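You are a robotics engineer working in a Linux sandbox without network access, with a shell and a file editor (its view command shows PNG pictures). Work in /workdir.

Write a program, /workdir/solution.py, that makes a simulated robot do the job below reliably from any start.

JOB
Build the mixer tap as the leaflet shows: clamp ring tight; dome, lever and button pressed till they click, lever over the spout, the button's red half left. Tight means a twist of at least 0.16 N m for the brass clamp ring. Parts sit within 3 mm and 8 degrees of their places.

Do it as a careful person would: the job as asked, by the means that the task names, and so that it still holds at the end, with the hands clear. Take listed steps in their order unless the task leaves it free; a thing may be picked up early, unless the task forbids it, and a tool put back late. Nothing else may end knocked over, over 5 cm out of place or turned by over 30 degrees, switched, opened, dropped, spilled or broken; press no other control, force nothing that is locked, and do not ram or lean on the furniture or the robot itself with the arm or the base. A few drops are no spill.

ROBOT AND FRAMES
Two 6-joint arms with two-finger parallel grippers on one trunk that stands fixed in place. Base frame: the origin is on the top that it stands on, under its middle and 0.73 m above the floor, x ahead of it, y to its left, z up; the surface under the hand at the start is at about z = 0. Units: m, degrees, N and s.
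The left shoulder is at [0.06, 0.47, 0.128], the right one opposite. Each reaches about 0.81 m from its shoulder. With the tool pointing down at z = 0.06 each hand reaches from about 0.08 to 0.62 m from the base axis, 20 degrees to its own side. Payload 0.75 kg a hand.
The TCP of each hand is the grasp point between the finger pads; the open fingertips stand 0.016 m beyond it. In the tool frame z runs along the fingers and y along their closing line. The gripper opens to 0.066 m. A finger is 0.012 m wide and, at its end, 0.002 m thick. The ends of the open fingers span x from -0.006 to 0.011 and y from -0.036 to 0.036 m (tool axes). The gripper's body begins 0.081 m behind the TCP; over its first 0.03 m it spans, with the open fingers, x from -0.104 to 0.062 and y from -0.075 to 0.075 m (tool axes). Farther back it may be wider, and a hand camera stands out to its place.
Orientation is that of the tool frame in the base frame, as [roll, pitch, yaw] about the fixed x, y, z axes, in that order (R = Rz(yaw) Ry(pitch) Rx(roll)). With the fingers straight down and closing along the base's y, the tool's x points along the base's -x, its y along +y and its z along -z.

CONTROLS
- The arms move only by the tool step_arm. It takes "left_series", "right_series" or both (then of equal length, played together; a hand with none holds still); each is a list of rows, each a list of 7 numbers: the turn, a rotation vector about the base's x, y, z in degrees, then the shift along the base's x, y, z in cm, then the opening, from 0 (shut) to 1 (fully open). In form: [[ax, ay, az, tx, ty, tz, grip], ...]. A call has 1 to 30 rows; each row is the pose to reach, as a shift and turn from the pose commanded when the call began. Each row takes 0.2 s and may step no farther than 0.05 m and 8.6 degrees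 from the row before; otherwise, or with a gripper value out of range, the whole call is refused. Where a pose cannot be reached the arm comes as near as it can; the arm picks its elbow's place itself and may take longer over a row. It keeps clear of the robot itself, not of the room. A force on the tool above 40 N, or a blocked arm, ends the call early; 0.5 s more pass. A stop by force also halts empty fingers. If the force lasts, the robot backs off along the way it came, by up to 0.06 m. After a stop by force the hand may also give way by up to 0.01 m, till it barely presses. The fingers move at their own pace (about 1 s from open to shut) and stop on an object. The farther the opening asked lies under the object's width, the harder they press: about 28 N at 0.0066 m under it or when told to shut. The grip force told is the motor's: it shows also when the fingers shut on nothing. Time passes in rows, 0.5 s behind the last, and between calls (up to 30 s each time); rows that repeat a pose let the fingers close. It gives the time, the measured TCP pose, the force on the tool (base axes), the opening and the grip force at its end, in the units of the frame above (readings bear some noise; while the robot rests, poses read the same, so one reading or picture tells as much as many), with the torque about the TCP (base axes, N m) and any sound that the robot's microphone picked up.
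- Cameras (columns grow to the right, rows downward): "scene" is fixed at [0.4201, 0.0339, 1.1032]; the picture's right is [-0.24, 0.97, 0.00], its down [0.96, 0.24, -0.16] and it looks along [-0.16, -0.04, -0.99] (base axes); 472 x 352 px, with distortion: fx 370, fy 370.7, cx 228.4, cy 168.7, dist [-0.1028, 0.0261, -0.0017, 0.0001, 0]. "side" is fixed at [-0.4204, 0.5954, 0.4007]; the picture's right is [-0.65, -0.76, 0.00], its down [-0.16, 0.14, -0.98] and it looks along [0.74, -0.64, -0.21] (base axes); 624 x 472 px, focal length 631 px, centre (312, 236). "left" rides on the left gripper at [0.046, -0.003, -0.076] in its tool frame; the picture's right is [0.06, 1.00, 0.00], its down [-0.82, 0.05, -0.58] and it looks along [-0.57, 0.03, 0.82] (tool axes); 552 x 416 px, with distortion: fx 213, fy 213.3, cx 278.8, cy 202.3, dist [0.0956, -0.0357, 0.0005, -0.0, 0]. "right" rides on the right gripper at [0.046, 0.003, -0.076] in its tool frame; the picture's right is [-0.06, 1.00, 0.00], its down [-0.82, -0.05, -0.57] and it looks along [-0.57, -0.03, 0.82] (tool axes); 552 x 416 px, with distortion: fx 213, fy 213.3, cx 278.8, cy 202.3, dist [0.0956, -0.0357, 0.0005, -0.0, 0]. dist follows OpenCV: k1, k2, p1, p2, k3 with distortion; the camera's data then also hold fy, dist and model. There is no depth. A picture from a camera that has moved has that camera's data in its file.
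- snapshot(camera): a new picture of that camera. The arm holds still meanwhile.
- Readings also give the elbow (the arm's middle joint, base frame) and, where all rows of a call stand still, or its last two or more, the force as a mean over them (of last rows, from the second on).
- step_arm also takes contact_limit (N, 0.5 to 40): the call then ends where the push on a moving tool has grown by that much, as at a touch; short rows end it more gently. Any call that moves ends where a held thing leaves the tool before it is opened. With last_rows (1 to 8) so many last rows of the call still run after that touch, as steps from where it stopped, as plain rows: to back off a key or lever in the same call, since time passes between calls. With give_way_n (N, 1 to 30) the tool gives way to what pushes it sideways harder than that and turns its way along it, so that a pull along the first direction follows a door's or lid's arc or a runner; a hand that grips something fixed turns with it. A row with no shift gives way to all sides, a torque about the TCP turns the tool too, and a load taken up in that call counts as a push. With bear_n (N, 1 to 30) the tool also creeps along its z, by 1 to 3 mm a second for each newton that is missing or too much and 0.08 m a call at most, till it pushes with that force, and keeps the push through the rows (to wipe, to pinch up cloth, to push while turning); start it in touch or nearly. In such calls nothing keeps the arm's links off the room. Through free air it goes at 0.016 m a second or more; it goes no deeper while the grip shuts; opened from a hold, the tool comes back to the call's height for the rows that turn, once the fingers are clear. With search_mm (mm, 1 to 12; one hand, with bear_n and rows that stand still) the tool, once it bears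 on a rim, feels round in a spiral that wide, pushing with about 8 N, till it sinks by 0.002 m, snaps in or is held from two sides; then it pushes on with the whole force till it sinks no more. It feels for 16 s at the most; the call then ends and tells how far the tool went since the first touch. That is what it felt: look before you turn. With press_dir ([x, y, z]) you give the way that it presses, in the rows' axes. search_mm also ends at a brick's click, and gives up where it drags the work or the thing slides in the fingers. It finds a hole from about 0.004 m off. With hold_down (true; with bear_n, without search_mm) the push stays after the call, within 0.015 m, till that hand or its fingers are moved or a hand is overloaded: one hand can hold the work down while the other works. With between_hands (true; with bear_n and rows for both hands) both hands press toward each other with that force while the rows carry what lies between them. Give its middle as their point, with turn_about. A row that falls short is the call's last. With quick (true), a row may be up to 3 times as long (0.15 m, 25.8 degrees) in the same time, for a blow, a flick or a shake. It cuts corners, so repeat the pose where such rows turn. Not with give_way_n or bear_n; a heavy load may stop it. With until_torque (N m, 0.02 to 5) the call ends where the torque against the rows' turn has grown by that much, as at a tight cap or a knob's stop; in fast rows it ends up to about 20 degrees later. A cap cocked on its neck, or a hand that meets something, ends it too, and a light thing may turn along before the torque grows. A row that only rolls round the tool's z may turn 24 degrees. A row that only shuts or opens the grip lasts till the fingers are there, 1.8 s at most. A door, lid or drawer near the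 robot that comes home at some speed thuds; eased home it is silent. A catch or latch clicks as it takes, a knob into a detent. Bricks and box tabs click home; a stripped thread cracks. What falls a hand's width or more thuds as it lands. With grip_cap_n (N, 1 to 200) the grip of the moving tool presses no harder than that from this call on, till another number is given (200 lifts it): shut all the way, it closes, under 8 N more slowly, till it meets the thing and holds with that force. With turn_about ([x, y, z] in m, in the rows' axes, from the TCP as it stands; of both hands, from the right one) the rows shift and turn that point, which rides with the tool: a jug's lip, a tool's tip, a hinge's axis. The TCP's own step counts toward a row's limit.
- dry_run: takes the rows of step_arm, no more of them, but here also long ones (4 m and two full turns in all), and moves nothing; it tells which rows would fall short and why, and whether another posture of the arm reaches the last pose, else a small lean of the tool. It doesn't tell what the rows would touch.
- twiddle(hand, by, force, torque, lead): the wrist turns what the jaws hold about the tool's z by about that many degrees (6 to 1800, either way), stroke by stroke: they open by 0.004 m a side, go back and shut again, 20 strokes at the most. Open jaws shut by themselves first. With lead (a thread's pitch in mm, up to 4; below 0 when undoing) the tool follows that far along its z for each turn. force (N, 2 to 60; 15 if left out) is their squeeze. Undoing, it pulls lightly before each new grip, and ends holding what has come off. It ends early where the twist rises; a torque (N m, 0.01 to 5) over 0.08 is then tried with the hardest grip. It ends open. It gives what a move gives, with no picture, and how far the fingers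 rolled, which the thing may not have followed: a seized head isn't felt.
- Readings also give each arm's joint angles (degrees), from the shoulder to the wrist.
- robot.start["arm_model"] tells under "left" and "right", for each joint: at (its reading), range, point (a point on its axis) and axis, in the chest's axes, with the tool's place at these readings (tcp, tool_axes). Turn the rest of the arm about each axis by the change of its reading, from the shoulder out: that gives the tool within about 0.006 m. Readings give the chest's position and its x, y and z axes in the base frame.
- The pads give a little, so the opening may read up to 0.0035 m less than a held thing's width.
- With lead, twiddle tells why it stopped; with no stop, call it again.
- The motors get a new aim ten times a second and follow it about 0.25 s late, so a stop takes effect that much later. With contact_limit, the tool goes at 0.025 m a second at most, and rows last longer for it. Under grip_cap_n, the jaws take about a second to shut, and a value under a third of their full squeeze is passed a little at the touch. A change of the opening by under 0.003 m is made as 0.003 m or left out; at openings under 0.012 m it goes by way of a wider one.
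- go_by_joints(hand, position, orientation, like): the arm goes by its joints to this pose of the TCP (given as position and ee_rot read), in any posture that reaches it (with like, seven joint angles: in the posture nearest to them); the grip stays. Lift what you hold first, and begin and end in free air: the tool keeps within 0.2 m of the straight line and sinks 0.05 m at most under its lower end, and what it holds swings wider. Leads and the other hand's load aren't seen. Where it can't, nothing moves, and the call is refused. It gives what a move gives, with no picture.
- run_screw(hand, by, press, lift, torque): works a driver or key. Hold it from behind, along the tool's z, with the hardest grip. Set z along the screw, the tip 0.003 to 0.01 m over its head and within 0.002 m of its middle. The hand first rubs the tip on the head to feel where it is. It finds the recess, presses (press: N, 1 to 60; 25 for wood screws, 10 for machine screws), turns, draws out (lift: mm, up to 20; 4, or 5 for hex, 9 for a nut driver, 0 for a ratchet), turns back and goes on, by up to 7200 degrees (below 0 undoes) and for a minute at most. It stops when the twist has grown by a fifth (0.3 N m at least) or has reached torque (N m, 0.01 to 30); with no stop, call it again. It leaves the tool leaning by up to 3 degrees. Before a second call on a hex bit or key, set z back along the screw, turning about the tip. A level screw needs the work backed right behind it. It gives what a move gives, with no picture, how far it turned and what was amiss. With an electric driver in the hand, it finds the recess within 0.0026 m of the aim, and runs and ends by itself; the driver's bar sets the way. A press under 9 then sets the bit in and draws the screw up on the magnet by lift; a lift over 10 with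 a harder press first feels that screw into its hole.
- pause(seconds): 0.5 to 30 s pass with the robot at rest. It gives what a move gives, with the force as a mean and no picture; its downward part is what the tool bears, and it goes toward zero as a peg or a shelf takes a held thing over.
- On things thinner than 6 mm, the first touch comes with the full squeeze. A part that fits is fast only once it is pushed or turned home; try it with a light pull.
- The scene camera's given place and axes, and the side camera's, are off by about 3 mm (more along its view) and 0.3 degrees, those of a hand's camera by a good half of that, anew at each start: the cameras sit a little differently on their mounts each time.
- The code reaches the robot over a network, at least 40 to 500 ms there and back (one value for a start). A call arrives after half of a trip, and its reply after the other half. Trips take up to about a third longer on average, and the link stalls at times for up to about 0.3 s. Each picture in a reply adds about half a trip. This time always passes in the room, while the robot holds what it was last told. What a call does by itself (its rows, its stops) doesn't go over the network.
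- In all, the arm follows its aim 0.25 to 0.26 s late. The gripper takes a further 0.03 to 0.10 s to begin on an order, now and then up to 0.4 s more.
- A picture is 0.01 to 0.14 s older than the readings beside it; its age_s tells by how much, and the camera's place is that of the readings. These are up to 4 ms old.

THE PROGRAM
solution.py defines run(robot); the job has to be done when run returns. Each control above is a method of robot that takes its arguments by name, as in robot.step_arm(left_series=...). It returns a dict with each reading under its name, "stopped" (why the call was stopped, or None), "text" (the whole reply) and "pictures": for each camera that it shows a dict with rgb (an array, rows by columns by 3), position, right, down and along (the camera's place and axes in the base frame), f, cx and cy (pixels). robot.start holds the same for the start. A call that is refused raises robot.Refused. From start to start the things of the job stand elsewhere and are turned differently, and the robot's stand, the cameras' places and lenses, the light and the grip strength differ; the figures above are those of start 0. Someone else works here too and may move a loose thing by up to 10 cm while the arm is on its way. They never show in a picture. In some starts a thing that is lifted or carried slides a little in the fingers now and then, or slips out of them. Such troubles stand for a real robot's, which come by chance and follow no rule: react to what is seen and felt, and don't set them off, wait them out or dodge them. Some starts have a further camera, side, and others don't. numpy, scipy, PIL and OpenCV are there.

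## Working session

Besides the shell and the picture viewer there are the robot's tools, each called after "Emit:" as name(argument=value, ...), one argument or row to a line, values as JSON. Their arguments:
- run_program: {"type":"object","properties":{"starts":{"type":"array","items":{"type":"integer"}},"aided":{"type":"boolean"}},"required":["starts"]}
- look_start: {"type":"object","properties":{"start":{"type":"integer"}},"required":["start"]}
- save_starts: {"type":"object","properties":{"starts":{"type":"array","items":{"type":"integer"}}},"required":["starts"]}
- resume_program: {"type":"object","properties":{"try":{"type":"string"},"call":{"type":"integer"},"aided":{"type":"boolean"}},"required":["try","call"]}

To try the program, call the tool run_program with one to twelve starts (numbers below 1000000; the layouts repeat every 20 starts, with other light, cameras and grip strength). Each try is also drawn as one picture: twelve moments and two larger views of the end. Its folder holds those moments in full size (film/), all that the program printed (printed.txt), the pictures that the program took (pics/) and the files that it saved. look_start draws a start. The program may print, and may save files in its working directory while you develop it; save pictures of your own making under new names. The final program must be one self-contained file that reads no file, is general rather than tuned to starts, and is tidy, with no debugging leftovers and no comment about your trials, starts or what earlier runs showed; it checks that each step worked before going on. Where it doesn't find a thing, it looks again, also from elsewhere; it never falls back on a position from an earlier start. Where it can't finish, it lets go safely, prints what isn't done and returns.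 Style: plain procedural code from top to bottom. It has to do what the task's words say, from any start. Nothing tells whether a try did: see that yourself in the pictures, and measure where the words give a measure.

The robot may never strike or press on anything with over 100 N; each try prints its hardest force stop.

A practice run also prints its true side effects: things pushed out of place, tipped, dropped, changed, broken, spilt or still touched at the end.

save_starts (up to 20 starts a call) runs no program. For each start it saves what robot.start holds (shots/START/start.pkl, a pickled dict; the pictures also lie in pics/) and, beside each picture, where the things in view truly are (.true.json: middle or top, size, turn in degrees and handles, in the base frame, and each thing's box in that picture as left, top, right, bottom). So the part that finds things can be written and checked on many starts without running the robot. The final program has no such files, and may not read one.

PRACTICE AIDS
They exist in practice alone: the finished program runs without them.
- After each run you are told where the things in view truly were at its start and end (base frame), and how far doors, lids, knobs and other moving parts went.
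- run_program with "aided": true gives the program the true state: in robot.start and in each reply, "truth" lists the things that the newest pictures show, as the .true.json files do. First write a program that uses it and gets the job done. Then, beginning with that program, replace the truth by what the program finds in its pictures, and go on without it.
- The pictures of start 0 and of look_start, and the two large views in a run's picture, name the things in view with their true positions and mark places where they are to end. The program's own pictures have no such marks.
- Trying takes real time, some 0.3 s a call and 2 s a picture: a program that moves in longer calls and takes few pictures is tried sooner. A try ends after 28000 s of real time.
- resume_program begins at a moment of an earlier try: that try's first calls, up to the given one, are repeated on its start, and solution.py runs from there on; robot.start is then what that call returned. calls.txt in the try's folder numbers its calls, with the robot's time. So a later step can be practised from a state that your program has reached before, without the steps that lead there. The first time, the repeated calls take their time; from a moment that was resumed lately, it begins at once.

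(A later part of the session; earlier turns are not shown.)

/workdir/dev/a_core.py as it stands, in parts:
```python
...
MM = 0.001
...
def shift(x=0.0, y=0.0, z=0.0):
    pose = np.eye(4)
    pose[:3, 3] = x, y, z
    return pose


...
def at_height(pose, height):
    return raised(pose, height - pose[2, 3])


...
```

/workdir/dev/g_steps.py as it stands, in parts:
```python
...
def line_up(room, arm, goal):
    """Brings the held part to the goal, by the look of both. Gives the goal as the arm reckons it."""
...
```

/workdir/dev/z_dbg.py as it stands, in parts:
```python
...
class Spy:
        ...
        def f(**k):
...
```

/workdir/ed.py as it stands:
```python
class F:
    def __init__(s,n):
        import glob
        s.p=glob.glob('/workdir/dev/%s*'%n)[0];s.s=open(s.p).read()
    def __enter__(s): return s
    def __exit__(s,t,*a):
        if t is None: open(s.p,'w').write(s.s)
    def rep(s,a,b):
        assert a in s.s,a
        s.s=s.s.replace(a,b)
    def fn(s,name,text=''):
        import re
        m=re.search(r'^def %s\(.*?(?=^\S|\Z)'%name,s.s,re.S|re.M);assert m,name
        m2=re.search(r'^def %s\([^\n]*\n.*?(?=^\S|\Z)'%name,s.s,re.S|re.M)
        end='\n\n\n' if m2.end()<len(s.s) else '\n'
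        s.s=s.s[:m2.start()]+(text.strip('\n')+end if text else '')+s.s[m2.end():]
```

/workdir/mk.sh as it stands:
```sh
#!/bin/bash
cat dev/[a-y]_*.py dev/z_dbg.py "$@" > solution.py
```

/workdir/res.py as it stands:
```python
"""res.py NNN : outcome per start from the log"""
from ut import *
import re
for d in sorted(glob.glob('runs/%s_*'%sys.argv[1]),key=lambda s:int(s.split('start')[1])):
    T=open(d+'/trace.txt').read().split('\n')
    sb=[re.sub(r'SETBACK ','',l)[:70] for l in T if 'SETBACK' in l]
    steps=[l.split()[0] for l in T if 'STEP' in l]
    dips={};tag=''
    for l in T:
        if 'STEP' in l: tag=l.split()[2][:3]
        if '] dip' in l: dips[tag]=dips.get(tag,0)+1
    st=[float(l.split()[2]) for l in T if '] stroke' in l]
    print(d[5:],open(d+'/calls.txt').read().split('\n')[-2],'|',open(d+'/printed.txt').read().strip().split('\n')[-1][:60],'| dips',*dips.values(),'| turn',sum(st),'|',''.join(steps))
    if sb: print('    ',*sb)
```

```bash
cd /workdir && cat > /tmp/e.py <<'E'
from ed import F
with F('g_') as f:
    f.rep('''    for x, y in ((0, 0), (0, 0), (1, 0), (-1, 0), (0, 1), (0, -1), (2, 1), (-2, -1), (-1, 2), (1, -2)):
        aim, clicks = line_up(room, arm, shift(x * MM, y * MM) @ at_height(goal, spec["gate"] + 0.003)), arm["clicks"]
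''', '''    pattern = np.array([(0, 0), (0, 0), (1, 0), (-1, 0), (0, 1), (0, -1), (2, 1), (-2, -1), (-1, 2), (1, -2)])
    for aside in pattern * (1.8 if name == "waste rod" else 1) * MM:   # the rod's foot is far from the fingers
        aim, clicks = line_up(room, arm, shift(*aside) @ at_height(goal, spec["gate"] + 0.003)), arm["clicks"]
''')
E
PYTHONPATH=. python3 /tmp/e.py && ./mk.sh && sed -n '/STEP button/,/STEP waste/p' runs/038_start233/trace.txt | cut -c1-170; python3 t19.py 038; cat t19.py
```

```text
[381] STEP button
[381] plan left 0.435 lean 18.0 yaws None -75.0
[384] inspect button 0: 1.75 45: 1.17 45: 1.06 45: 0.92 ERR [ 0.6 -0.5  0. ] yaw -0 | true [123. -38.   0.] tilt 0
[384] plan left 3.54 lean 18.0 yaws -58.0 15.4
[387] sight 0.831 0.833 ERR [ 0.6 -0.3  0.1] yaw -1 | true [123. -38.   0.] tilt 0
[391] sight 0.838 0.728 ERR [ 1.  -0.8  0.2] yaw -1 | true [123. -38.   0.] tilt 0
[398] sight 0.81 0.649 ERR [ 0.8 -0.5  0.2] yaw -1 | true [123. -38.   0.] tilt 0
[401] held 0.66 [-0.1  0.2 -0.9  0.1  0.1  0.2] ERR [ 1.3 -1.5 -0.9] yaw -1 | true [122. -38.  47.] tilt 1
[404] held 0.651 [-0.4 -0.  -0.7  0.  -0.1 -0.1] ERR [ 1.3 -0.  -0.6] yaw -1 | true [  0.  -0. 186.] tilt 2
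[408] held 0.642 [-0.3  0.  -0.9 -0.   0.1  0.6] ERR [ 0.9  0.9 -0.9] yaw -0 | true [  0.   -1.  171.5] tilt 2
[408] guide 0.615 [-0.3  0.8] ERR [0.4 0.7 0.1] yaw -0 | true [  0.  -0. 135.] tilt 0
[416] held 0.67 [-0.3  0.1 -0.8 -0.   0.2  0. ] ERR [ 1.3  0.3 -0.8] yaw -1 | true [  0.  -0. 163.] tilt 3
[416] dip 0.1626 4.8
[417] sunk 0.163
[419] plan left 0.287 lean 15.0 yaws None -60.0
[421] on tap 0.844 0.719 [ 0.4 -0.2  0.7  0.3  0.1  9.6] ERR [ 0.4 -1.2 -1.3] yaw 1 | true [  0.   1. 161.] tilt 0
[421] plan left 10.7 lean 10.0 yaws -20.0 -29.6
[421] plan left 0.389 lean 10.0 yaws None -59.6
[421] plan left 10.4 lean 10.0 yaws -20.0 -120.0
[421] plan left 10.7 lean 10.0 yaws -20.0 -29.6
[421] plan left 0.389 lean 10.0 yaws None -59.6
[421] plan left 10.4 lean 10.0 yaws -20.0 -120.0
[421] plan left 10.7 lean 10.0 yaws -20.0 -29.6
[421] plan left 0.389 lean 10.0 yaws None -59.6
[421] plan left 10.4 lean 8.0 yaws -25.0 -95.0
[423] sight 0.0015 0.667 ERR [ 0.3 -0.4 -1.3] yaw 1 | true [  0.   1. 161.] tilt 0
[426] sight 0.0029 0.684 ERR [ 0.9 -0.7 -1.3] yaw 0 | true [  0.   1. 161.] tilt 0
[430] sight 0.0072 0.789 ERR [ 0.9 -0.6 -1.2] yaw 0 | true [  0.   1. 161.] tilt 0
[433] held 0.79 [-0.4  0.  -0.1  0.1  0.  -0.7] ERR [ 1.1 -0.2 -1.2] yaw -1 | true [ -1.    2.  175.5] tilt 1
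[435] held 0.8 [-0.3  0.  -0.2  0.  -0.1 -0.8] ERR [ 1.  -0.4 -0.9] yaw -1 | true [ -1.  -2. 183.] tilt 0
[437] held 0.79 [-0.3  0.1 -0.2  0.  -0.  -0.7] ERR [ 0.9 -1.2 -1.2] yaw -1 | true [ -2.   1. 173.] tilt 1
[437] guide 0.618 [-0.5  0.5] ERR [ 0.2 -0.6  0. ] yaw 0 | true [  0.   1. 135.] tilt 0
[452] held 0.819 [-0.4  0.1 -0.1  0.  -0.1 -0.4] ERR [ 1.3 -0.9 -1.6] yaw -1 | true [  1.   1. 164.] tilt 1
[452] dip 0.1628 10.1
[453] sunk 0.1627
[455] plan left 0.287 lean 15.0 yaws None -60.0
[457] on tap 0.844 0.816 [ 0.4 -0.1  1.2  0.4  0.1  5. ] ERR [ 0.4 -0.2 -0.8] yaw -1 | true [  0.  -0. 161.] tilt 0
[457] plan left 0.555 lean 10.0 yaws -60.0 -60.0
[470]    >> step_arm  heard: snap
[471] pressed 0.1597 3
[472] STEP waste rod
038_start230 410:-96/-91 411:-90/-91 414:-69/-91 416:-80/-91 417:-91/-91 418:-90/-91 422:-91/-91 425:-90/-91 427:-91/-91 430:-90/-91
from ut import *
import pickle
for d in sorted(glob.glob('runs/%s_*'%sys.argv[1])):
    L=pickle.load(open(d+'/log.pkl','rb'))
    c0=L['rooms']['button'][0]
    out=[]
    for c,n,k,r in L['log']:
        if c>c0 and r.get('truth'):
            t={x['name']:x for x in r['truth']}
            b=t.get('hot and cold button'); l=t.get('tap lever')
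            if b and b['centre'][2]>.15:
                s='%.0f/%s'%(b['yaw'],l and '%.0f'%l['yaw'])
                if not out or out[-1][1]!=s: out.append((c,s))
    print(d[5:],*['%d:%s'%x for x in out])Traceback (most recent call last):
  File "/workdir/t19.py", line 5, in <module>
    c0=L['rooms']['button'][0]
       ~~~~~~~~~~^^^^^^^^^^
KeyError: 'button'
```

```bash
cd /workdir && sed -i "s/    c0=L\['rooms'\]\['button'\]\[0\]/    if 'button' not in L['rooms']: continue\n    c0=L['rooms']['button'][0]/" t19.py && for n in 035 037 038; do python3 t19.py $n 2>&1 | cut -c1-330; done; grep -h "on tap" runs/038_*/trace.txt | grep "true \[.* 16[01]\.\|true \[.* 159" | cut -c1-150
```

```text
035_start160 399:70/-89 400:-90/-89 436:-89/-89 489:-90/-90
035_start163 369:85/-90 370:-91/-90 372:-92/-90 376:-91/-90 390:-91/-91 391:-91/-90 408:-94/-90 421:-95/-90 428:-96/-90
035_start166 403:-122/-91 404:-90/-91 408:-89/-91 410:-90/-91 417:-89/-91 423:-90/-91 424:-89/-91 425:-90/-91 430:-90/-90 433:-85/-90 449:-82/-90 452:-89/-90 457:-90/-90 461:-89/-90 463:-89/-92 471:-90/-92
035_start168 451:-180/-92 452:-90/-92 456:-91/-92 458:-90/-92 479:-89/-92
035_start169 436:105/-91 437:-94/-91 439:-59/-91 443:-70/-91 444:-81/-91 445:-90/-91 455:-79/-91 456:-67/-91 457:-64/-91 459:-75/-91 460:-86/-91 461:-92/-91 469:-91/-91 472:-92/-91
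035_start170 428:-95/-90 429:-90/-90
035_start171 383:0/-91 412:-90/-91 414:-91/-91 415:-90/-91 417:-91/-91 421:-90/-91 422:-91/-91 425:-90/-91 427:-90/-90 433:-91/-90 443:-92/-90 444:-91/-90 445:-92/-90
035_start173 429:-162/-91 430:-90/-91 432:-88/-91 437:-87/-91 444:-87/-92 445:-86/-92 462:-87/-92 463:-86/-92
035_start175 447:146/-91 448:-88/-91 453:-89/-91 455:-88/-91 456:-89/-91 459:-88/-91 460:-89/-91 466:-87/-91 483:-86/-90 485:-87/-90
035_start178 536:-28/-90 568:-7/-90 569:-89/-90 571:-90/-90 572:-89/-90 599:-90/-90
035_start179 420:-162/-91 421:-90/-91 423:-88/-91 426:-89/-91 507:-90/-92
035_start189 555:104/-93 556:-90/-93 558:-73/-93 563:-84/-93 564:-88/-93 565:-89/-93 566:-89/-92
037_start222 463:72/-89 464:-90/-89 466:-105/-89 470:-102/-89 471:-101/-89 473:-102/-89 500:-90/-89 502:-91/-89 505:-90/-89 507:-91/-89 513:-81/-89 528:-93/-89 530:-94/-89 537:-99/-89 551:-100/-89 566:-101/-89 569:-89/-89 591:-88/-89 592:-89/-89
037_start223 414:88/-90 415:-89/-90 417:-90/-90 420:-89/-90 422:-89/-89 429:-89/-88 430:-92/-88 442:-90/-88 443:-89/-88 454:-90/-88
037_start225 409:-40/-93 410:-90/-93 437:-90/-92
038_start230 410:-96/-91 411:-90/-91 414:-69/-91 416:-80/-91 417:-91/-91 418:-90/-91 422:-91/-91 425:-90/-91 427:-91/-91 430:-90/-91
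038_start232 411:8/-88 412:-120/-88 413:-90/-88 418:-89/-88 419:-90/-88 423:-89/-88 424:-90/-88 432:-89/-89
038_start233 402:-162/-90 403:-89/-90 405:-90/-90 406:-89/-90 409:-90/-90 418:-81/-90 434:-89/-90 454:-84/-90
038_start234 436:139/-89 437:-89/-89 439:-88/-89 442:-89/-89 458:-90/-89 480:-89/-88
038_start235 400:147/-89 401:-90/-89 403:-86/-89 413:-87/-89 430:-86/-89
038_start236 415:-134/-90 416:-89/-90 419:-90/-89 420:-89/-89 421:-90/-89 422:-89/-89 423:-90/-89 430:-89/-89 431:-90/-89 440:-89/-89 452:-92/-88
038_start237 441:60/-90 442:-89/-90 461:-89/-89
038_start238 496:98/-90 497:-90/-90 514:-89/-90 518:-90/-90 519:-89/-90 528:-90/-90 529:-89/-90 535:-90/-90 536:-89/-90 541:-90/-90 544:-89/-90 548:-90/-90 553:-89/-90 556:-90/-90 562:-89/-90 563:-90/-90 575:-89/-90 582:-90/-90 583:-89/-90 585:-90/-90 598:-89/-90 602:-90/-90 612:-90/-91 613:-89/-91 630:-89/-90
038_start239 402:-163/-89 403:-90/-89 406:-89/-89 421:-90/-89
038_start242 397:72/-93 398:-90/-93 400:-91/-93 402:-92/-93 422:-93/-93
038_start243 435:85/-90 436:-90/-90 438:-91/-90 440:-90/-90 442:-91/-90 443:-90/-90 445:-91/-90 446:-90/-90 457:-90/-89 460:-91/-89 473:-91/-90
[434] on tap 0.824 0.743 [ 0.5  0.2  1.6 -0.1 -0.1  0.3] ERR [ 0.5  0.2 -0.4] yaw 0 | true [  0.  -0. 161.] tilt 0
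[435] on tap 0.853 0.772 [ 0.3 -0.   0.8 -0.2  0.1  1.3] ERR [ 0.3  0.  -1.2] yaw 0 | true [  0.   0. 161.] tilt 0
[421] on tap 0.844 0.719 [ 0.4 -0.2  0.7  0.3  0.1  9.6] ERR [ 0.4 -1.2 -1.3] yaw 1 | true [  0.   1. 161.] tilt 0
[457] on tap 0.844 0.816 [ 0.4 -0.1  1.2  0.4  0.1  5. ] ERR [ 0.4 -0.2 -0.8] yaw -1 | true [  0.  -0. 161.] tilt 0
[461] on tap 0.859 0.754 [-0.1  0.4  0.9 -0.4  0.2  0.2] ERR [-0.1  0.5 -1.1] yaw 0 | true [  0.  -0. 161.] tilt 0
[416] on tap 0.81 0.77 [-0.3 -0.2  2.7  0.  -0.1  3.2] ERR [-0.3 -0.2  0.7] yaw 0 | true [  0.   0. 161.] tilt 0
[455] on tap 0.857 0.746 [ 0.2  0.3  0.6 -0.3  0.3 -2.3] ERR [ 1.2  0.3 -1.4] yaw -0 | true [ -1.   0. 161.] tilt 0
[464] on tap 0.854 0.763 [-0.1  0.5  0.4 -0.3  0.1  1. ] ERR [ 1.   0.5 -1.6] yaw -0 | true [ -1.   0. 161.] tilt 0
[618] on tap 0.823 0.743 [-0.4 -0.8  2.6  0.2 -0.1  1. ] ERR [-0.5 -0.8  0.6] yaw 0 | true [  0.  -0. 161.] tilt 0
[426] on tap 0.816 0.796 [ 0.  -0.3  2.6  0.  -0.1  0.3] ERR [ 0.  -0.3  0.6] yaw 0 | true [  0.  -0. 161.] tilt 0
[415] on tap 0.859 0.681 [-0.1 -0.5  0.8  0.2  0.  -3.4] ERR [-0.1 -0.6 -1.2] yaw -1 | true [  0.   0. 161.] tilt 0
[463] on tap 0.846 0.763 [ 0.2  0.1  0.4 -0.2  0.  -0.9] ERR [ 0.2  0.1 -1.6] yaw 0 | true [  0.  -0. 161.] tilt 0
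```

```bash
cd /workdir && cat > /tmp/e.py <<'E'
from ed import F
with F('g_') as f:
    f.rep('''min(3.5 + room["times"][name, "taken"], 6.5)''', '''min(3.5 + room["times"][name, "taken"] / 2, 6)''')
E
PYTHONPATH=. python3 /tmp/e.py && ./mk.sh
```

```text
(no output)
```

Emit:
run_program(
  starts=[231,238,244,245,246,247,248,249,250,251,240,241],
  aided=true,
)

```text
start 231: the program ran to its end; ended at 804 s after 568 calls; force stops 0; side effects: none; picture: runs/039_start231/film.png
truly, at the start (base frame, m): rubber foot seal middle [0.301, 0.142, 0.004], turned -101.0 degrees; tap cartridge middle [0.223, 0.31, 0.031], turned -111.0 degrees; red limiter ring middle [0.171, 0.204, 0.005], turned 175.0 degrees; pop-up waste rod middle [0.265, -0.15, 0.049], turned -90.0 degrees; brass clamp ring middle [0.146, 0.348, 0.01], turned -113.0 degrees; chrome dome middle [-0.069, -0.101, 0.018], turned -88.0 degrees; tap lever middle [0.185, -0.248, 0.015], turned 127.0 degrees; hot and cold button middle [0.239, -0.06, 0.007], turned -156.0 degrees; mixer tap leaflet middle [0.434, 0.054, 0.133], turned -90.0 degrees
truly, at the end (base frame, m): rubber foot seal middle [0.185, 0.05, 0.086], turned 6.0 degrees; tap cartridge middle [0.186, 0.05, 0.121], turned -90.0 degrees; red limiter ring middle [0.185, 0.049, 0.138], turned 148.0 degrees; pop-up waste rod middle [0.235, 0.05, 0.063], turned 171.0 degrees; brass clamp ring middle [0.185, 0.05, 0.116], turned -156.0 degrees; chrome dome middle [0.185, 0.05, 0.118], turned -47.0 degrees; tap lever middle [0.154, 0.05, 0.15], turned -91.0 degrees; hot and cold button middle [0.185, 0.05, 0.166], turned -89.0 degrees; mixer tap leaflet middle [0.434, 0.054, 0.133], turned -90.0 degrees
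button: the fingers did not get round it
The tap is built.

start 238: the program ran to its end; ended at 745 s after 465 calls; force stops 0; side effects: none; picture: runs/039_start238/film.png
truly, at the start (base frame, m): rubber foot seal middle [0.141, 0.238, 0.004], turned 142.0 degrees; tap cartridge middle [0.032, 0.248, 0.031], turned -85.0 degrees; red limiter ring middle [0.34, 0.213, 0.005], turned -137.0 degrees; pop-up waste rod middle [0.365, -0.15, 0.049], turned -90.0 degrees; brass clamp ring middle [0.233, 0.241, 0.01], turned 145.0 degrees; chrome dome middle [0.189, -0.089, 0.018], turned -100.0 degrees; tap lever middle [0.255, -0.227, 0.015], turned 106.0 degrees; hot and cold button middle [0.383, -0.09, 0.007], turned 73.0 degrees; mixer tap leaflet middle [0.556, 0.114, 0.133], turned -105.0 degrees
truly, at the end (base frame, m): rubber foot seal middle [0.286, 0.05, 0.086], turned 152.0 degrees; tap cartridge middle [0.286, 0.05, 0.121], turned -93.0 degrees; red limiter ring middle [0.284, 0.05, 0.138], turned 179.0 degrees; pop-up waste rod middle [0.335, 0.05, 0.063], turned 35.0 degrees; brass clamp ring middle [0.285, 0.05, 0.116], turned 84.0 degrees; chrome dome middle [0.285, 0.05, 0.118], turned -51.0 degrees; tap lever middle [0.253, 0.052, 0.15], turned -93.0 degrees; hot and cold button middle [0.284, 0.05, 0.166], turned -92.0 degrees; mixer tap leaflet middle [0.556, 0.114, 0.133], turned -105.0 degrees
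The tap is built.

start 244: the program ran to its end; ended at 1018 s after 572 calls; force stops 0; side effects: none; picture: runs/039_start244/film.png
truly, at the start (base frame, m): rubber foot seal middle [0.321, 0.203, 0.004], turned 9.0 degrees; tap cartridge middle [0.292, 0.371, 0.031], turned -89.0 degrees; red limiter ring middle [0.425, 0.051, 0.005], turned 95.0 degrees; pop-up waste rod middle [0.365, -0.15, 0.049], turned -90.0 degrees; brass clamp ring middle [0.134, 0.268, 0.01], turned -27.0 degrees; chrome dome middle [0.215, -0.197, 0.018], turned -148.0 degrees; tap lever middle [0.289, -0.376, 0.015], turned -89.0 degrees; hot and cold button middle [0.424, -0.189, 0.007], turned -166.0 degrees; mixer tap leaflet middle [0.562, 0.056, 0.133], turned -87.0 degrees
truly, at the end (base frame, m): rubber foot seal middle [0.286, 0.051, 0.086], turned 25.0 degrees; red limiter ring middle [0.284, 0.05, 0.138], turned 2.0 degrees; pop-up waste rod middle [0.335, 0.05, 0.063], turned 34.0 degrees; brass clamp ring middle [0.285, 0.05, 0.116], turned -72.0 degrees; chrome dome middle [0.285, 0.05, 0.118], turned 120.0 degrees; tap lever middle [0.253, 0.051, 0.15], turned -91.0 degrees; hot and cold button middle [0.284, 0.05, 0.166], turned -92.0 degrees
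The tap is built.

start 245: the program ran to its end; ended at 846 s after 501 calls; force stops 0; side effects: none; picture: runs/039_start245/film.png
truly, at the start (base frame, m): rubber foot seal middle [0.445, 0.378, 0.004], turned 38.0 degrees; tap cartridge middle [0.414, 0.165, 0.031], turned -46.0 degrees; red limiter ring middle [0.206, 0.268, 0.005], turned 67.0 degrees; pop-up waste rod middle [0.415, -0.2, 0.049], turned -90.0 degrees; brass clamp ring middle [0.131, 0.124, 0.01], turned 131.0 degrees; chrome dome middle [0.178, -0.218, 0.018], turned -99.0 degrees; tap lever middle [0.454, -0.401, 0.015], turned -35.0 degrees; hot and cold button middle [0.288, -0.145, 0.007], turned -40.0 degrees; mixer tap leaflet middle [0.593, 0.094, 0.133], turned -85.0 degrees
truly, at the end (base frame, m): tap cartridge middle [0.336, 0.0, 0.121], turned -91.0 degrees; red limiter ring middle [0.334, 0.0, 0.138], turned -153.0 degrees; pop-up waste rod middle [0.385, 0.0, 0.063], turned 66.0 degrees; brass clamp ring middle [0.335, 0.0, 0.116], turned -68.0 degrees; chrome dome middle [0.335, 0.0, 0.118], turned 99.0 degrees; tap lever middle [0.304, 0.001, 0.15], turned -91.0 degrees; hot and cold button middle [0.335, 0.0, 0.166], turned -92.0 degrees
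The tap is built.

start 246: the program ran to its end; ended at 796 s after 570 calls; force stops 0; side effects: none; picture: runs/039_start246/film.png
truly, at the start (base frame, m): rubber foot seal middle [0.238, 0.424, 0.004], turned 43.0 degrees; tap cartridge middle [0.253, 0.278, 0.031], turned 7.0 degrees; red limiter ring middle [0.23, 0.216, 0.005], turned 20.0 degrees; pop-up waste rod middle [0.265, -0.15, 0.049], turned -90.0 degrees; brass clamp ring middle [0.316, 0.006, 0.01], turned -116.0 degrees; chrome dome middle [-0.082, -0.077, 0.018], turned 41.0 degrees; tap lever middle [0.204, -0.343, 0.015], turned 42.0 degrees; hot and cold button middle [0.072, -0.226, 0.007], turned -122.0 degrees; mixer tap leaflet middle [0.481, 0.087, 0.133], turned -90.0 degrees
truly, at the end (base frame, m): rubber foot seal middle [0.185, 0.05, 0.086], turned -17.0 degrees; pop-up waste rod middle [0.235, 0.05, 0.063], turned 173.0 degrees; brass clamp ring middle [0.185, 0.05, 0.116], turned -160.0 degrees; chrome dome middle [0.185, 0.05, 0.118], turned 69.0 degrees; tap lever middle [0.154, 0.052, 0.15], turned -93.0 degrees; hot and cold button middle [0.185, 0.051, 0.166], turned -89.0 degrees; mixer tap leaflet middle [0.481, 0.087, 0.133], turned -90.0 degrees
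The tap is built.

start 247: the program ran to its end; ended at 895 s after 535 calls; force stops 0; side effects: none; picture: runs/039_start247/film.png
truly, at the start (base frame, m): rubber foot seal middle [0.443, 0.031, 0.004], turned 41.0 degrees; tap cartridge middle [0.252, 0.215, 0.031], turned 28.0 degrees; red limiter ring middle [0.332, 0.338, 0.005], turned 52.0 degrees; pop-up waste rod middle [0.415, -0.2, 0.049], turned -90.0 degrees; brass clamp ring middle [0.45, 0.175, 0.01], turned -26.0 degrees; chrome dome middle [0.218, -0.15, 0.018], turned 63.0 degrees; tap lever middle [0.209, -0.415, 0.015], turned -151.0 degrees; hot and cold button middle [0.479, -0.132, 0.007], turned -134.0 degrees; mixer tap leaflet middle [0.647, -0.081, 0.133], turned -91.0 degrees
truly, at the end (base frame, m): rubber foot seal middle [0.335, -0.001, 0.086], turned -21.0 degrees; tap cartridge middle [0.336, 0.0, 0.121], turned -91.0 degrees; red limiter ring middle [0.335, -0.001, 0.138], turned 157.0 degrees; pop-up waste rod middle [0.385, 0.0, 0.063], turned -157.0 degrees; brass clamp ring middle [0.335, 0.0, 0.116], turned -56.0 degrees; chrome dome middle [0.335, 0.0, 0.118], turned -88.0 degrees; tap lever middle [0.304, -0.001, 0.15], turned -90.0 degrees; hot and cold button middle [0.335, 0.0, 0.166], turned -89.0 degrees
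limiter ring: it has moved
The tap is built.

start 248: the program ran to its end; ended at 909 s after 686 calls; force stops 0; side effects: none; picture: runs/039_start248/film.png
truly, at the start (base frame, m): rubber foot seal middle [0.295, 0.281, 0.004], turned 111.0 degrees; tap cartridge middle [0.453, 0.263, 0.031], turned -80.0 degrees; red limiter ring middle [0.045, 0.224, 0.005], turned -145.0 degrees; pop-up waste rod middle [0.415, -0.1, 0.049], turned -90.0 degrees; brass clamp ring middle [0.383, 0.277, 0.01], turned 3.0 degrees; chrome dome middle [0.128, -0.033, 0.018], turned 70.0 degrees; tap lever middle [0.265, -0.251, 0.015], turned -33.0 degrees; hot and cold button middle [0.307, -0.112, 0.007], turned 126.0 degrees
truly, at the end (base frame, m): rubber foot seal middle [0.335, 0.1, 0.086], turned 96.0 degrees; tap cartridge middle [0.337, 0.1, 0.121], turned -92.0 degrees; red limiter ring middle [0.335, 0.099, 0.138], turned -149.0 degrees; pop-up waste rod middle [0.385, 0.1, 0.063], turned 170.0 degrees; brass clamp ring middle [0.335, 0.1, 0.116], turned -72.0 degrees; chrome dome middle [0.335, 0.1, 0.118], turned 100.0 degrees; tap lever middle [0.304, 0.102, 0.15], turned -94.0 degrees; hot and cold button middle [0.335, 0.1, 0.166], turned -89.0 degrees
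cartridge: it has moved
The tap is built.

start 249: the program ran to its end; ended at 1868 s after 622 calls; force stops 0; side effects: none; picture: runs/039_start249/film.png
truly, at the start (base frame, m): rubber foot seal middle [0.38, 0.049, 0.004], turned 6.0 degrees; tap cartridge middle [0.296, 0.155, 0.031], turned -58.0 degrees; red limiter ring middle [0.092, 0.015, 0.005], turned -124.0 degrees; pop-up waste rod middle [0.315, -0.2, 0.049], turned -90.0 degrees; brass clamp ring middle [0.217, 0.18, 0.01], turned -146.0 degrees; chrome dome middle [0.071, -0.24, 0.018], turned -163.0 degrees; tap lever middle [0.415, -0.225, 0.015], turned 54.0 degrees; hot and cold button middle [0.361, -0.041, 0.007], turned 104.0 degrees; mixer tap leaflet middle [0.539, 0.075, 0.133], turned -86.0 degrees
truly, at the end (base frame, m): rubber foot seal middle [0.235, 0.0, 0.086], turned -22.0 degrees; tap cartridge middle [0.236, 0.001, 0.121], turned -90.0 degrees; red limiter ring middle [0.235, 0.001, 0.139], turned -112.0 degrees; pop-up waste rod middle [0.315, -0.2, 0.049], turned -90.0 degrees; brass clamp ring middle [0.235, 0.0, 0.116], turned -77.0 degrees; chrome dome middle [0.235, 0.0, 0.118], turned 62.0 degrees; tap lever middle [0.179, -0.359, 0.018], turned -24.0 degrees; hot and cold button middle [0.361, -0.041, 0.007], turned 104.0 degrees; mixer tap leaflet middle [0.539, 0.075, 0.133], turned -86.0 degrees
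lever: stopped in row 6 (right hand): the held thing left the tool; the commanded pose is now the measured one
lever: the fingers did not get round it
lever: the fingers did not get round it
lever: the fingers did not get round it
lever: the fingers did not get round it
lever: the fingers did not get round it
lever: the fingers did not get round it
lever: the fingers did not get round it
lever: it has moved
lever: no hand can get at it
lever: no hand can get at it
lever: no hand can get at it
lever: no hand can get at it
lever: it is nowhere to be seen
Not done: lever, button, waste rod

start 250: the program ran to its end; ended at 739 s after 456 calls; force stops 0; side effects: none; picture: runs/039_start250/film.png
truly, at the start (base frame, m): rubber foot seal middle [0.148, 0.315, 0.004], turned -132.0 degrees; tap cartridge middle [0.126, 0.175, 0.031], turned -129.0 degrees; red limiter ring middle [0.32, 0.217, 0.005], turned -135.0 degrees; pop-up waste rod middle [0.265, -0.25, 0.049], turned -90.0 degrees; brass clamp ring middle [0.311, 0.094, 0.01], turned 142.0 degrees; chrome dome middle [-0.119, -0.193, 0.018], turned 33.0 degrees; tap lever middle [0.219, -0.413, 0.015], turned -22.0 degrees; hot and cold button middle [0.052, -0.213, 0.007], turned -96.0 degrees; mixer tap leaflet middle [0.481, -0.02, 0.133], turned -94.0 degrees
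truly, at the end (base frame, m): rubber foot seal middle [0.185, -0.049, 0.086], turned -29.0 degrees; tap cartridge middle [0.187, -0.05, 0.121], turned -92.0 degrees; red limiter ring middle [0.186, -0.05, 0.138], turned 44.0 degrees; pop-up waste rod middle [0.235, -0.05, 0.063], turned -136.0 degrees; brass clamp ring middle [0.185, -0.05, 0.116], turned 9.0 degrees; chrome dome middle [0.185, -0.05, 0.118], turned 2.0 degrees; tap lever middle [0.154, -0.049, 0.15], turned -91.0 degrees; hot and cold button middle [0.185, -0.05, 0.166], turned -88.0 degrees
The tap is built.

start 251: the program ran to its end; ended at 820 s after 459 calls; force stops 0; side effects: none; picture: runs/039_start251/film.png
truly, at the start (base frame, m): rubber foot seal middle [0.301, 0.142, 0.004], turned -101.0 degrees; tap cartridge middle [0.223, 0.31, 0.031], turned -111.0 degrees; red limiter ring middle [0.171, 0.204, 0.005], turned 175.0 degrees; pop-up waste rod middle [0.265, -0.15, 0.049], turned -90.0 degrees; brass clamp ring middle [0.146, 0.348, 0.01], turned -113.0 degrees; chrome dome middle [-0.069, -0.101, 0.018], turned -88.0 degrees; tap lever middle [0.185, -0.248, 0.015], turned 127.0 degrees; hot and cold button middle [0.239, -0.06, 0.007], turned -156.0 degrees; mixer tap leaflet middle [0.434, 0.054, 0.133], turned -90.0 degrees
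truly, at the end (base frame, m): rubber foot seal middle [0.185, 0.05, 0.086], turned 4.0 degrees; tap cartridge middle [0.187, 0.05, 0.121], turned -89.0 degrees; red limiter ring middle [0.186, 0.05, 0.138], turned 146.0 degrees; pop-up waste rod middle [0.235, 0.05, 0.063], turned 171.0 degrees; brass clamp ring middle [0.185, 0.05, 0.116], turned -84.0 degrees; chrome dome middle [0.185, 0.05, 0.118], turned -75.0 degrees; tap lever middle [0.154, 0.05, 0.15], turned -91.0 degrees; hot and cold button middle [0.185, 0.05, 0.166], turned -90.0 degrees; mixer tap leaflet middle [0.434, 0.054, 0.133], turned -90.0 degrees
button: the fingers did not get round it
button: no hand can get at it
The tap is built.

start 240: the program ran to its end; ended at 759 s after 498 calls; force stops 0; side effects: none; picture: runs/039_start240/film.png
truly, at the start (base frame, m): rubber foot seal middle [0.458, -0.016, 0.004], turned 137.0 degrees; tap cartridge middle [0.458, 0.241, 0.031], turned -145.0 degrees; red limiter ring middle [0.373, 0.17, 0.005], turned -56.0 degrees; pop-up waste rod middle [0.415, -0.2, 0.049], turned -90.0 degrees; brass clamp ring middle [0.213, 0.379, 0.01], turned -87.0 degrees; chrome dome middle [0.246, -0.185, 0.018], turned -20.0 degrees; tap lever middle [0.348, -0.364, 0.015], turned -176.0 degrees; hot and cold button middle [0.415, -0.29, 0.007], turned 70.0 degrees; mixer tap leaflet middle [0.612, 0.02, 0.133], turned -87.0 degrees
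truly, at the end (base frame, m): rubber foot seal middle [0.335, 0.0, 0.086], turned 109.0 degrees; tap cartridge middle [0.336, 0.0, 0.121], turned -92.0 degrees; red limiter ring middle [0.335, 0.0, 0.138], turned 80.0 degrees; pop-up waste rod middle [0.385, 0.0, 0.063], turned -87.0 degrees; brass clamp ring middle [0.335, 0.0, 0.116], turned 83.0 degrees; chrome dome middle [0.335, 0.0, 0.118], turned 172.0 degrees; tap lever middle [0.304, -0.001, 0.15], turned -89.0 degrees; hot and cold button middle [0.335, 0.0, 0.166], turned -90.0 degrees
The tap is built.

start 241: the program ran to its end; ended at 818 s after 591 calls; force stops 1, the hardest at 40 N; side effects: none; picture: runs/039_start241/film.png
truly, at the start (base frame, m): rubber foot seal middle [0.534, 0.051, 0.004], turned 113.0 degrees; tap cartridge middle [0.348, 0.382, 0.031], turned 97.0 degrees; red limiter ring middle [0.075, 0.178, 0.005], turned 116.0 degrees; pop-up waste rod middle [0.465, -0.15, 0.049], turned -90.0 degrees; brass clamp ring middle [0.298, 0.276, 0.01], turned -21.0 degrees; chrome dome middle [0.318, -0.115, 0.018], turned 9.0 degrees; tap lever middle [0.466, -0.287, 0.015], turned 71.0 degrees; hot and cold button middle [0.473, -0.094, 0.007], turned -167.0 degrees; mixer tap leaflet middle [0.68, 0.062, 0.133], turned -92.0 degrees
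truly, at the end (base frame, m): rubber foot seal middle [0.385, 0.05, 0.086], turned 100.0 degrees; tap cartridge middle [0.386, 0.051, 0.121], turned -90.0 degrees; red limiter ring middle [0.384, 0.051, 0.138], turned -63.0 degrees; pop-up waste rod middle [0.435, 0.05, 0.063], turned 51.0 degrees; brass clamp ring middle [0.385, 0.05, 0.116], turned 176.0 degrees; chrome dome middle [0.385, 0.05, 0.118], turned -34.0 degrees; tap lever middle [0.354, 0.051, 0.15], turned -90.0 degrees; hot and cold button middle [0.385, 0.051, 0.166], turned -91.0 degrees
clamp ring: stopped in row 1 (left hand): the force on the tool passed its limit at 40 N (the readings are from after the stop); the commanded pose is now the measured one
The tap is built.
```

```bash
cd /workdir && python3 res.py 039; sed -n '/STEP lever/,$p' runs/039_start249/trace.txt | grep -v "noplan" | cut -c1-190 | head -90
```

```text
039_start231 568 803.7 s step_arm | The tap is built. | dips 1 1 2 1 1 1 3 1 | turn 1089.0 | [34][68][117][231][298][334][392][521]
     [412] button the fingers did not get round it
039_start238 465 744.4 s step_arm | The tap is built. | dips 1 1 1 1 1 1 1 1 | turn 1085.0 | [34][72][125][200][257][287][338][419]
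039_start240 498 758.5 s step_arm | The tap is built. | dips 1 1 1 1 1 1 2 1 | turn 1090.0 | [33][76][125][207][267][306][368][453]
039_start241 591 818.0 s step_arm | The tap is built. | dips 1 1 1 1 2 1 4 2 | turn 1093.0 | [33][73][125][219][285][340][410][520]
     [164] clamp ring stopped in row 1 (left hand): the force on the tool p
039_start244 572 1017.4 s step_arm | The tap is built. | dips 1 1 2 4 1 1 1 1 | turn 1086.0 | [34][64][125][211][326][367][431][518]
039_start245 501 845.5 s step_arm | The tap is built. | dips 1 1 1 1 2 1 2 1 | turn 1085.0 | [33][68][113][187][258][312][380][453]
039_start246 570 796.2 s step_arm | The tap is built. | dips 1 3 2 1 2 1 2 1 | turn 1095.0 | [34][74][167][247][330][373][438][524]
039_start247 535 894.6 s step_arm | The tap is built. | dips 1 1 1 1 1 1 1 1 | turn 1776.0 | [33][71][125][231][299][347][419][480]
     [304] limiter ring it has moved
039_start248 686 909.3 s step_arm | The tap is built. | dips 1 1 3 1 1 1 8 1 | turn 1095.0 | [34][65][127][241][297][336][423][623]
     [73] cartridge it has moved
039_start249 622 1867.9 s step_arm | Not done: lever, button, waste rod | dips 1 1 1 1 1 | turn 1081.0 | [33][68][110][187][251][318]
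     [335] lever stopped in row 6 (right hand): the held thing left the too [401] lever the fingers did not get round it [414] lever the fingers did not get round it [426] lever the fingers did not get round it [438] lever the fingers did not get round it [450] lever the fingers did not get round it [462] lever the fingers did not get round it [476] lever the fingers did not get round it [490] lever it has moved [498] lever no hand can get at it [507] lever no hand can get at it [514] lever no hand can get at it [520] lever no hand can get at it [619] lever it is nowhere to be seen
039_start250 456 739.1 s step_arm | The tap is built. | dips 1 1 1 1 1 1 1 1 | turn 1095.0 | [34][68][126][202][253][298][355][411]
039_start251 459 820.1 s step_arm | The tap is built. | dips 1 1 1 1 1 1 1 1 | turn 1086.0 | [34][64][106][175][235][280][336][409]
     [347] button the fingers did not get round it [354] button no hand can get at it
[318] STEP lever
[318] plan right 0.0003 lean 0.0 yaws None 45.0
[320] inspect lever 0: 1.72 180: 1.18 ERR [ 0.1 -0.8  0. ] yaw 0 | true [ 154.9 -206.8    0. ] tilt 0
[320] plan right 0.516 lean 0.0 yaws -34.9 -179.0
[322] sight 0.778 0.617 ERR [ 0.  -0.3  0.2] yaw 1 | true [ 154.9 -206.8    0. ] tilt 0
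[324] sight 0.782 0.633 ERR [-0.  -0.4  0.3] yaw 2 | true [ 154.9 -206.8    0. ] tilt 0
[331] sight 0.808 0.682 ERR [-0.3 -0.1  0.7] yaw 2 | true [ 154.9 -206.8    0. ] tilt 0
[334] held 0.723 [ 0.5 -0.3  0.3 -0.1 -0.2 -0.5] ERR [ 0.1 -0.7  0.6] yaw -1 | true [ 154.3 -208.7   43. ] tilt 0
[335]    >> step_arm  stopped in row 6 (right hand): the held thing left the tool; the commanded pose is now the measured one
[335] SETBACK lever stopped in row 6 (right hand): the held thing left the tool; the commanded pose is now the measured one
[337] plan right 0.0623 lean 0.0 yaws None 120.0
[339] inspect lever 
[341] lead 0.697 [ 386.5 -103.4    0. ]
[341] plan right 0.4 lean 0.0 yaws None 45.0
[343] inspect lever 180: 1.59 146: 1.26 180: 1.25 146: 1.22 0: 1.18 ERR [ 0.2 -0.1 -0.1] | true tilt 180
[343] plan right 0.0468 lean 0.0 yaws None 120.0
[345] inspect lever 180: 3.21 146: 2.53 180: 2.51 0: 2.39 180: 2.23 ERR [-0.2 -0.6 -0.1] | true tilt 180
[345] plan left 10.8 lean 147.0 yaws 75.0 -90.0
[345] plan right 2.62 lean 134.0 yaws None 90.0
[345] plan right 0.0056 lean 180.0 yaws 60.0 -0.0098
[347] sight 0.734 0.585 ERR [ 0.3 -0.2 -0.2] | true tilt 180
[350] sight 0.713 0.555 ERR [ 0.2  0.2 -0.4] | true tilt 180
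[356] sight 0.702 0.519 ERR [ 0.3  0.4 -0.5] | true tilt 180
[359] held 0.474 [ 0.8  1.1  0.5  0.5 -0.2  0.7] ERR [ 0.3  0.2 -0.3] | true tilt 180
[367] plan right 0.0 lean 0.0 yaws None 15.0
[369] inspect lever 180: 1.66 146: 1.29 0: 1.25 180: 1.22 180: 1.22 ERR [ 0.1 -1.  -0.1] | true tilt 180
[369] plan right 0.0512 lean 0.0 yaws None 90.0
[371] inspect lever 180: 3.17 180: 2.31 0: 2.27 180: 2.25 180: 2.22 ERR [ 0.6 -1.  -0.1] | true tilt 180
[371] plan right 5.99 lean 147.0 yaws 0.938 -90.0
[373] sight 0.728 0.704 ERR [-0.1 -0.9 -0. ] | true tilt 180
[375] sight 0.786 0.657 ERR [-0.3 -1.   0.1] | true tilt 180
[378] sight 0.785 0.56 ERR [ 0.7 -1.   0.3] | true tilt 180
[381] held 0.656 [-3.1  0.1 -0.5 -0.3 -1.  -2.1] ERR [ 0.9 -0.6 -0.1] | true tilt 179
[381] plan right 4.12 lean 145.0 yaws None -89.4
[389] plan right 0.0001 lean 0.0 yaws None 15.0
[391] inspect lever 90: 1.44 90: 1.12 180: 1.06 0: 1.06 ERR [ 0.4 -1.7 -1.5] | true tilt 90
[391] plan right 0.0484 lean 0.0 yaws None 90.0
[393] inspect lever 90: 2.71 90: 2.09 0: 1.78 ERR [ 0.3 -1.8 -1.4] | true tilt 90
[393] plan right 3.6 lean 44.0 yaws None 105.0
[393] plan right 12.4 lean 57.0 yaws -88.6 105.0
[393] plan right 3.6 lean 44.0 yaws None 105.0
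[393] plan right 12.4 lean 57.0 yaws -88.6 105.0
[393] plan right 3.6 lean 44.0 yaws None 105.0
[395] sight 0.809 0.634 ERR [ 1.8 -2.  -1.4] | true tilt 90
[399] sight 0.805 0.672 ERR [ 1.  -1.8 -1.3] | true tilt 90
[401] sight 0.688 0.611 ERR [  0.2   1.  -18.4] | true tilt 90
[401] SETBACK lever the fingers did not get round it
[403] plan right 0.0602 lean 0.0 yaws None -60.0
[405] inspect lever 90: 1.30 146: 0.96 90: 0.96 0: 0.93 180: 0.92 ERR [ 0.9 -2.  -1.5] | true tilt 90
[405] plan right 0.1968 lean 0.0 yaws None 165.0
[407] inspect lever 90: 2.75 90: 2.23 0: 1.83 ERR [ 0.6 -0.3 -1.5] | true tilt 90
[407] plan right 3.6 lean 44.0 yaws None 105.0
[407] plan right 13.9 lean 57.0 yaws -91.8 105.0
[407] plan right 3.6 lean 44.0 yaws None 105.0
[407] plan right 13.9 lean 57.0 yaws -91.8 105.0
[407] plan right 3.6 lean 44.0 yaws None 105.0
[410] sight 0.811 0.699 ERR [ 1.7 -1.3 -1.5] | true tilt 90
[412] sight 0.82 0.607 ERR [ 1.6 -0.7 -1.4] | true tilt 90
[414] sight 0.756 0.482 ERR [ -5.9  -0.5 -25.4] | true tilt 90
[414] SETBACK lever the fingers did not get round it
[416] plan right 0.1465 lean 0.0 yaws None -105.0
[418] inspect lever 90: 1.24 90: 1.05 0: 0.95 ERR [ 0.5 -3.1 -1.4] | true tilt 90
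[418] plan right 0.0004 lean 0.0 yaws None 15.0
[420] inspect lever 90: 2.65 0: 1.97 ERR [ 0.2 -0.9 -1.4] | true tilt 90
[420] plan right 3.6 lean 44.0 yaws None 105.0
[420] plan right 13.9 lean 57.0 yaws -90.0 105.0
[420] plan right 3.6 lean 44.0 yaws None 105.0
[420] plan right 13.9 lean 57.0 yaws -90.0 105.0
[420] plan right 3.6 lean 44.0 yaws None 105.0
[422] sight 0.81 0.619 ERR [-0.2 -1.3 -1.4] | true tilt 90
[424] sight 0.805 0.643 ERR [ 1.1 -1.1 -1.4] | true tilt 90
[426] sight 0.747 0.512 ERR [ -5.8  -0.5 -25.3] | true tilt 90
[426] SETBACK lever the fingers did not get round it
[428] plan right 0.0469 lean 0.0 yaws None 90.0
[430] inspect lever 90: 1.28 146: 1.06 180: 0.93 ERR [ 0.4 -1.2 -1.5] | true tilt 90
[430] plan right 0.0641 lean 0.0 yaws None -60.0
[432] inspect lever 90: 2.49 ERR [ 0.6 -2.1 -1.5] | true tilt 90
[432] plan right 3.59 lean 44.0 yaws None 105.0
[432] plan right 15.4 lean 57.0 yaws -86.2 105.0
[432] plan right 3.59 lean 44.0 yaws None 105.0
[432] plan right 15.4 lean 57.0 yaws -86.2 105.0
[432] plan right 3.59 lean 44.0 yaws None 105.0
[434] sight 0.812 0.582 ERR [ 1.5 -1.1 -1.4] | true tilt 90
[436] sight 0.791 0.644 ERR [ 0.9 -1.  -1.3] | true tilt 90
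[438] sight 0.575 0.744 ERR [ 0.3 -1.1 -7.2] | true tilt 89
[438] SETBACK lever the fingers did not get round it
[440] plan right 0.0004 lean 0.0 yaws None 30.0
[442] inspect lever 90: 1.32 90: 1.08 90: 1.06 0: 1.03 180: 1.00 ERR [ 0.1 -1.3 -1.4] | true tilt 90
[442] plan right 0.0613 lean 0.0 yaws None 105.0
[444] inspect lever 90: 2.56 90: 2.05 90: 2.04 0: 1.84 ERR [ 0.3 -1.7 -1.4] | true tilt 90
```

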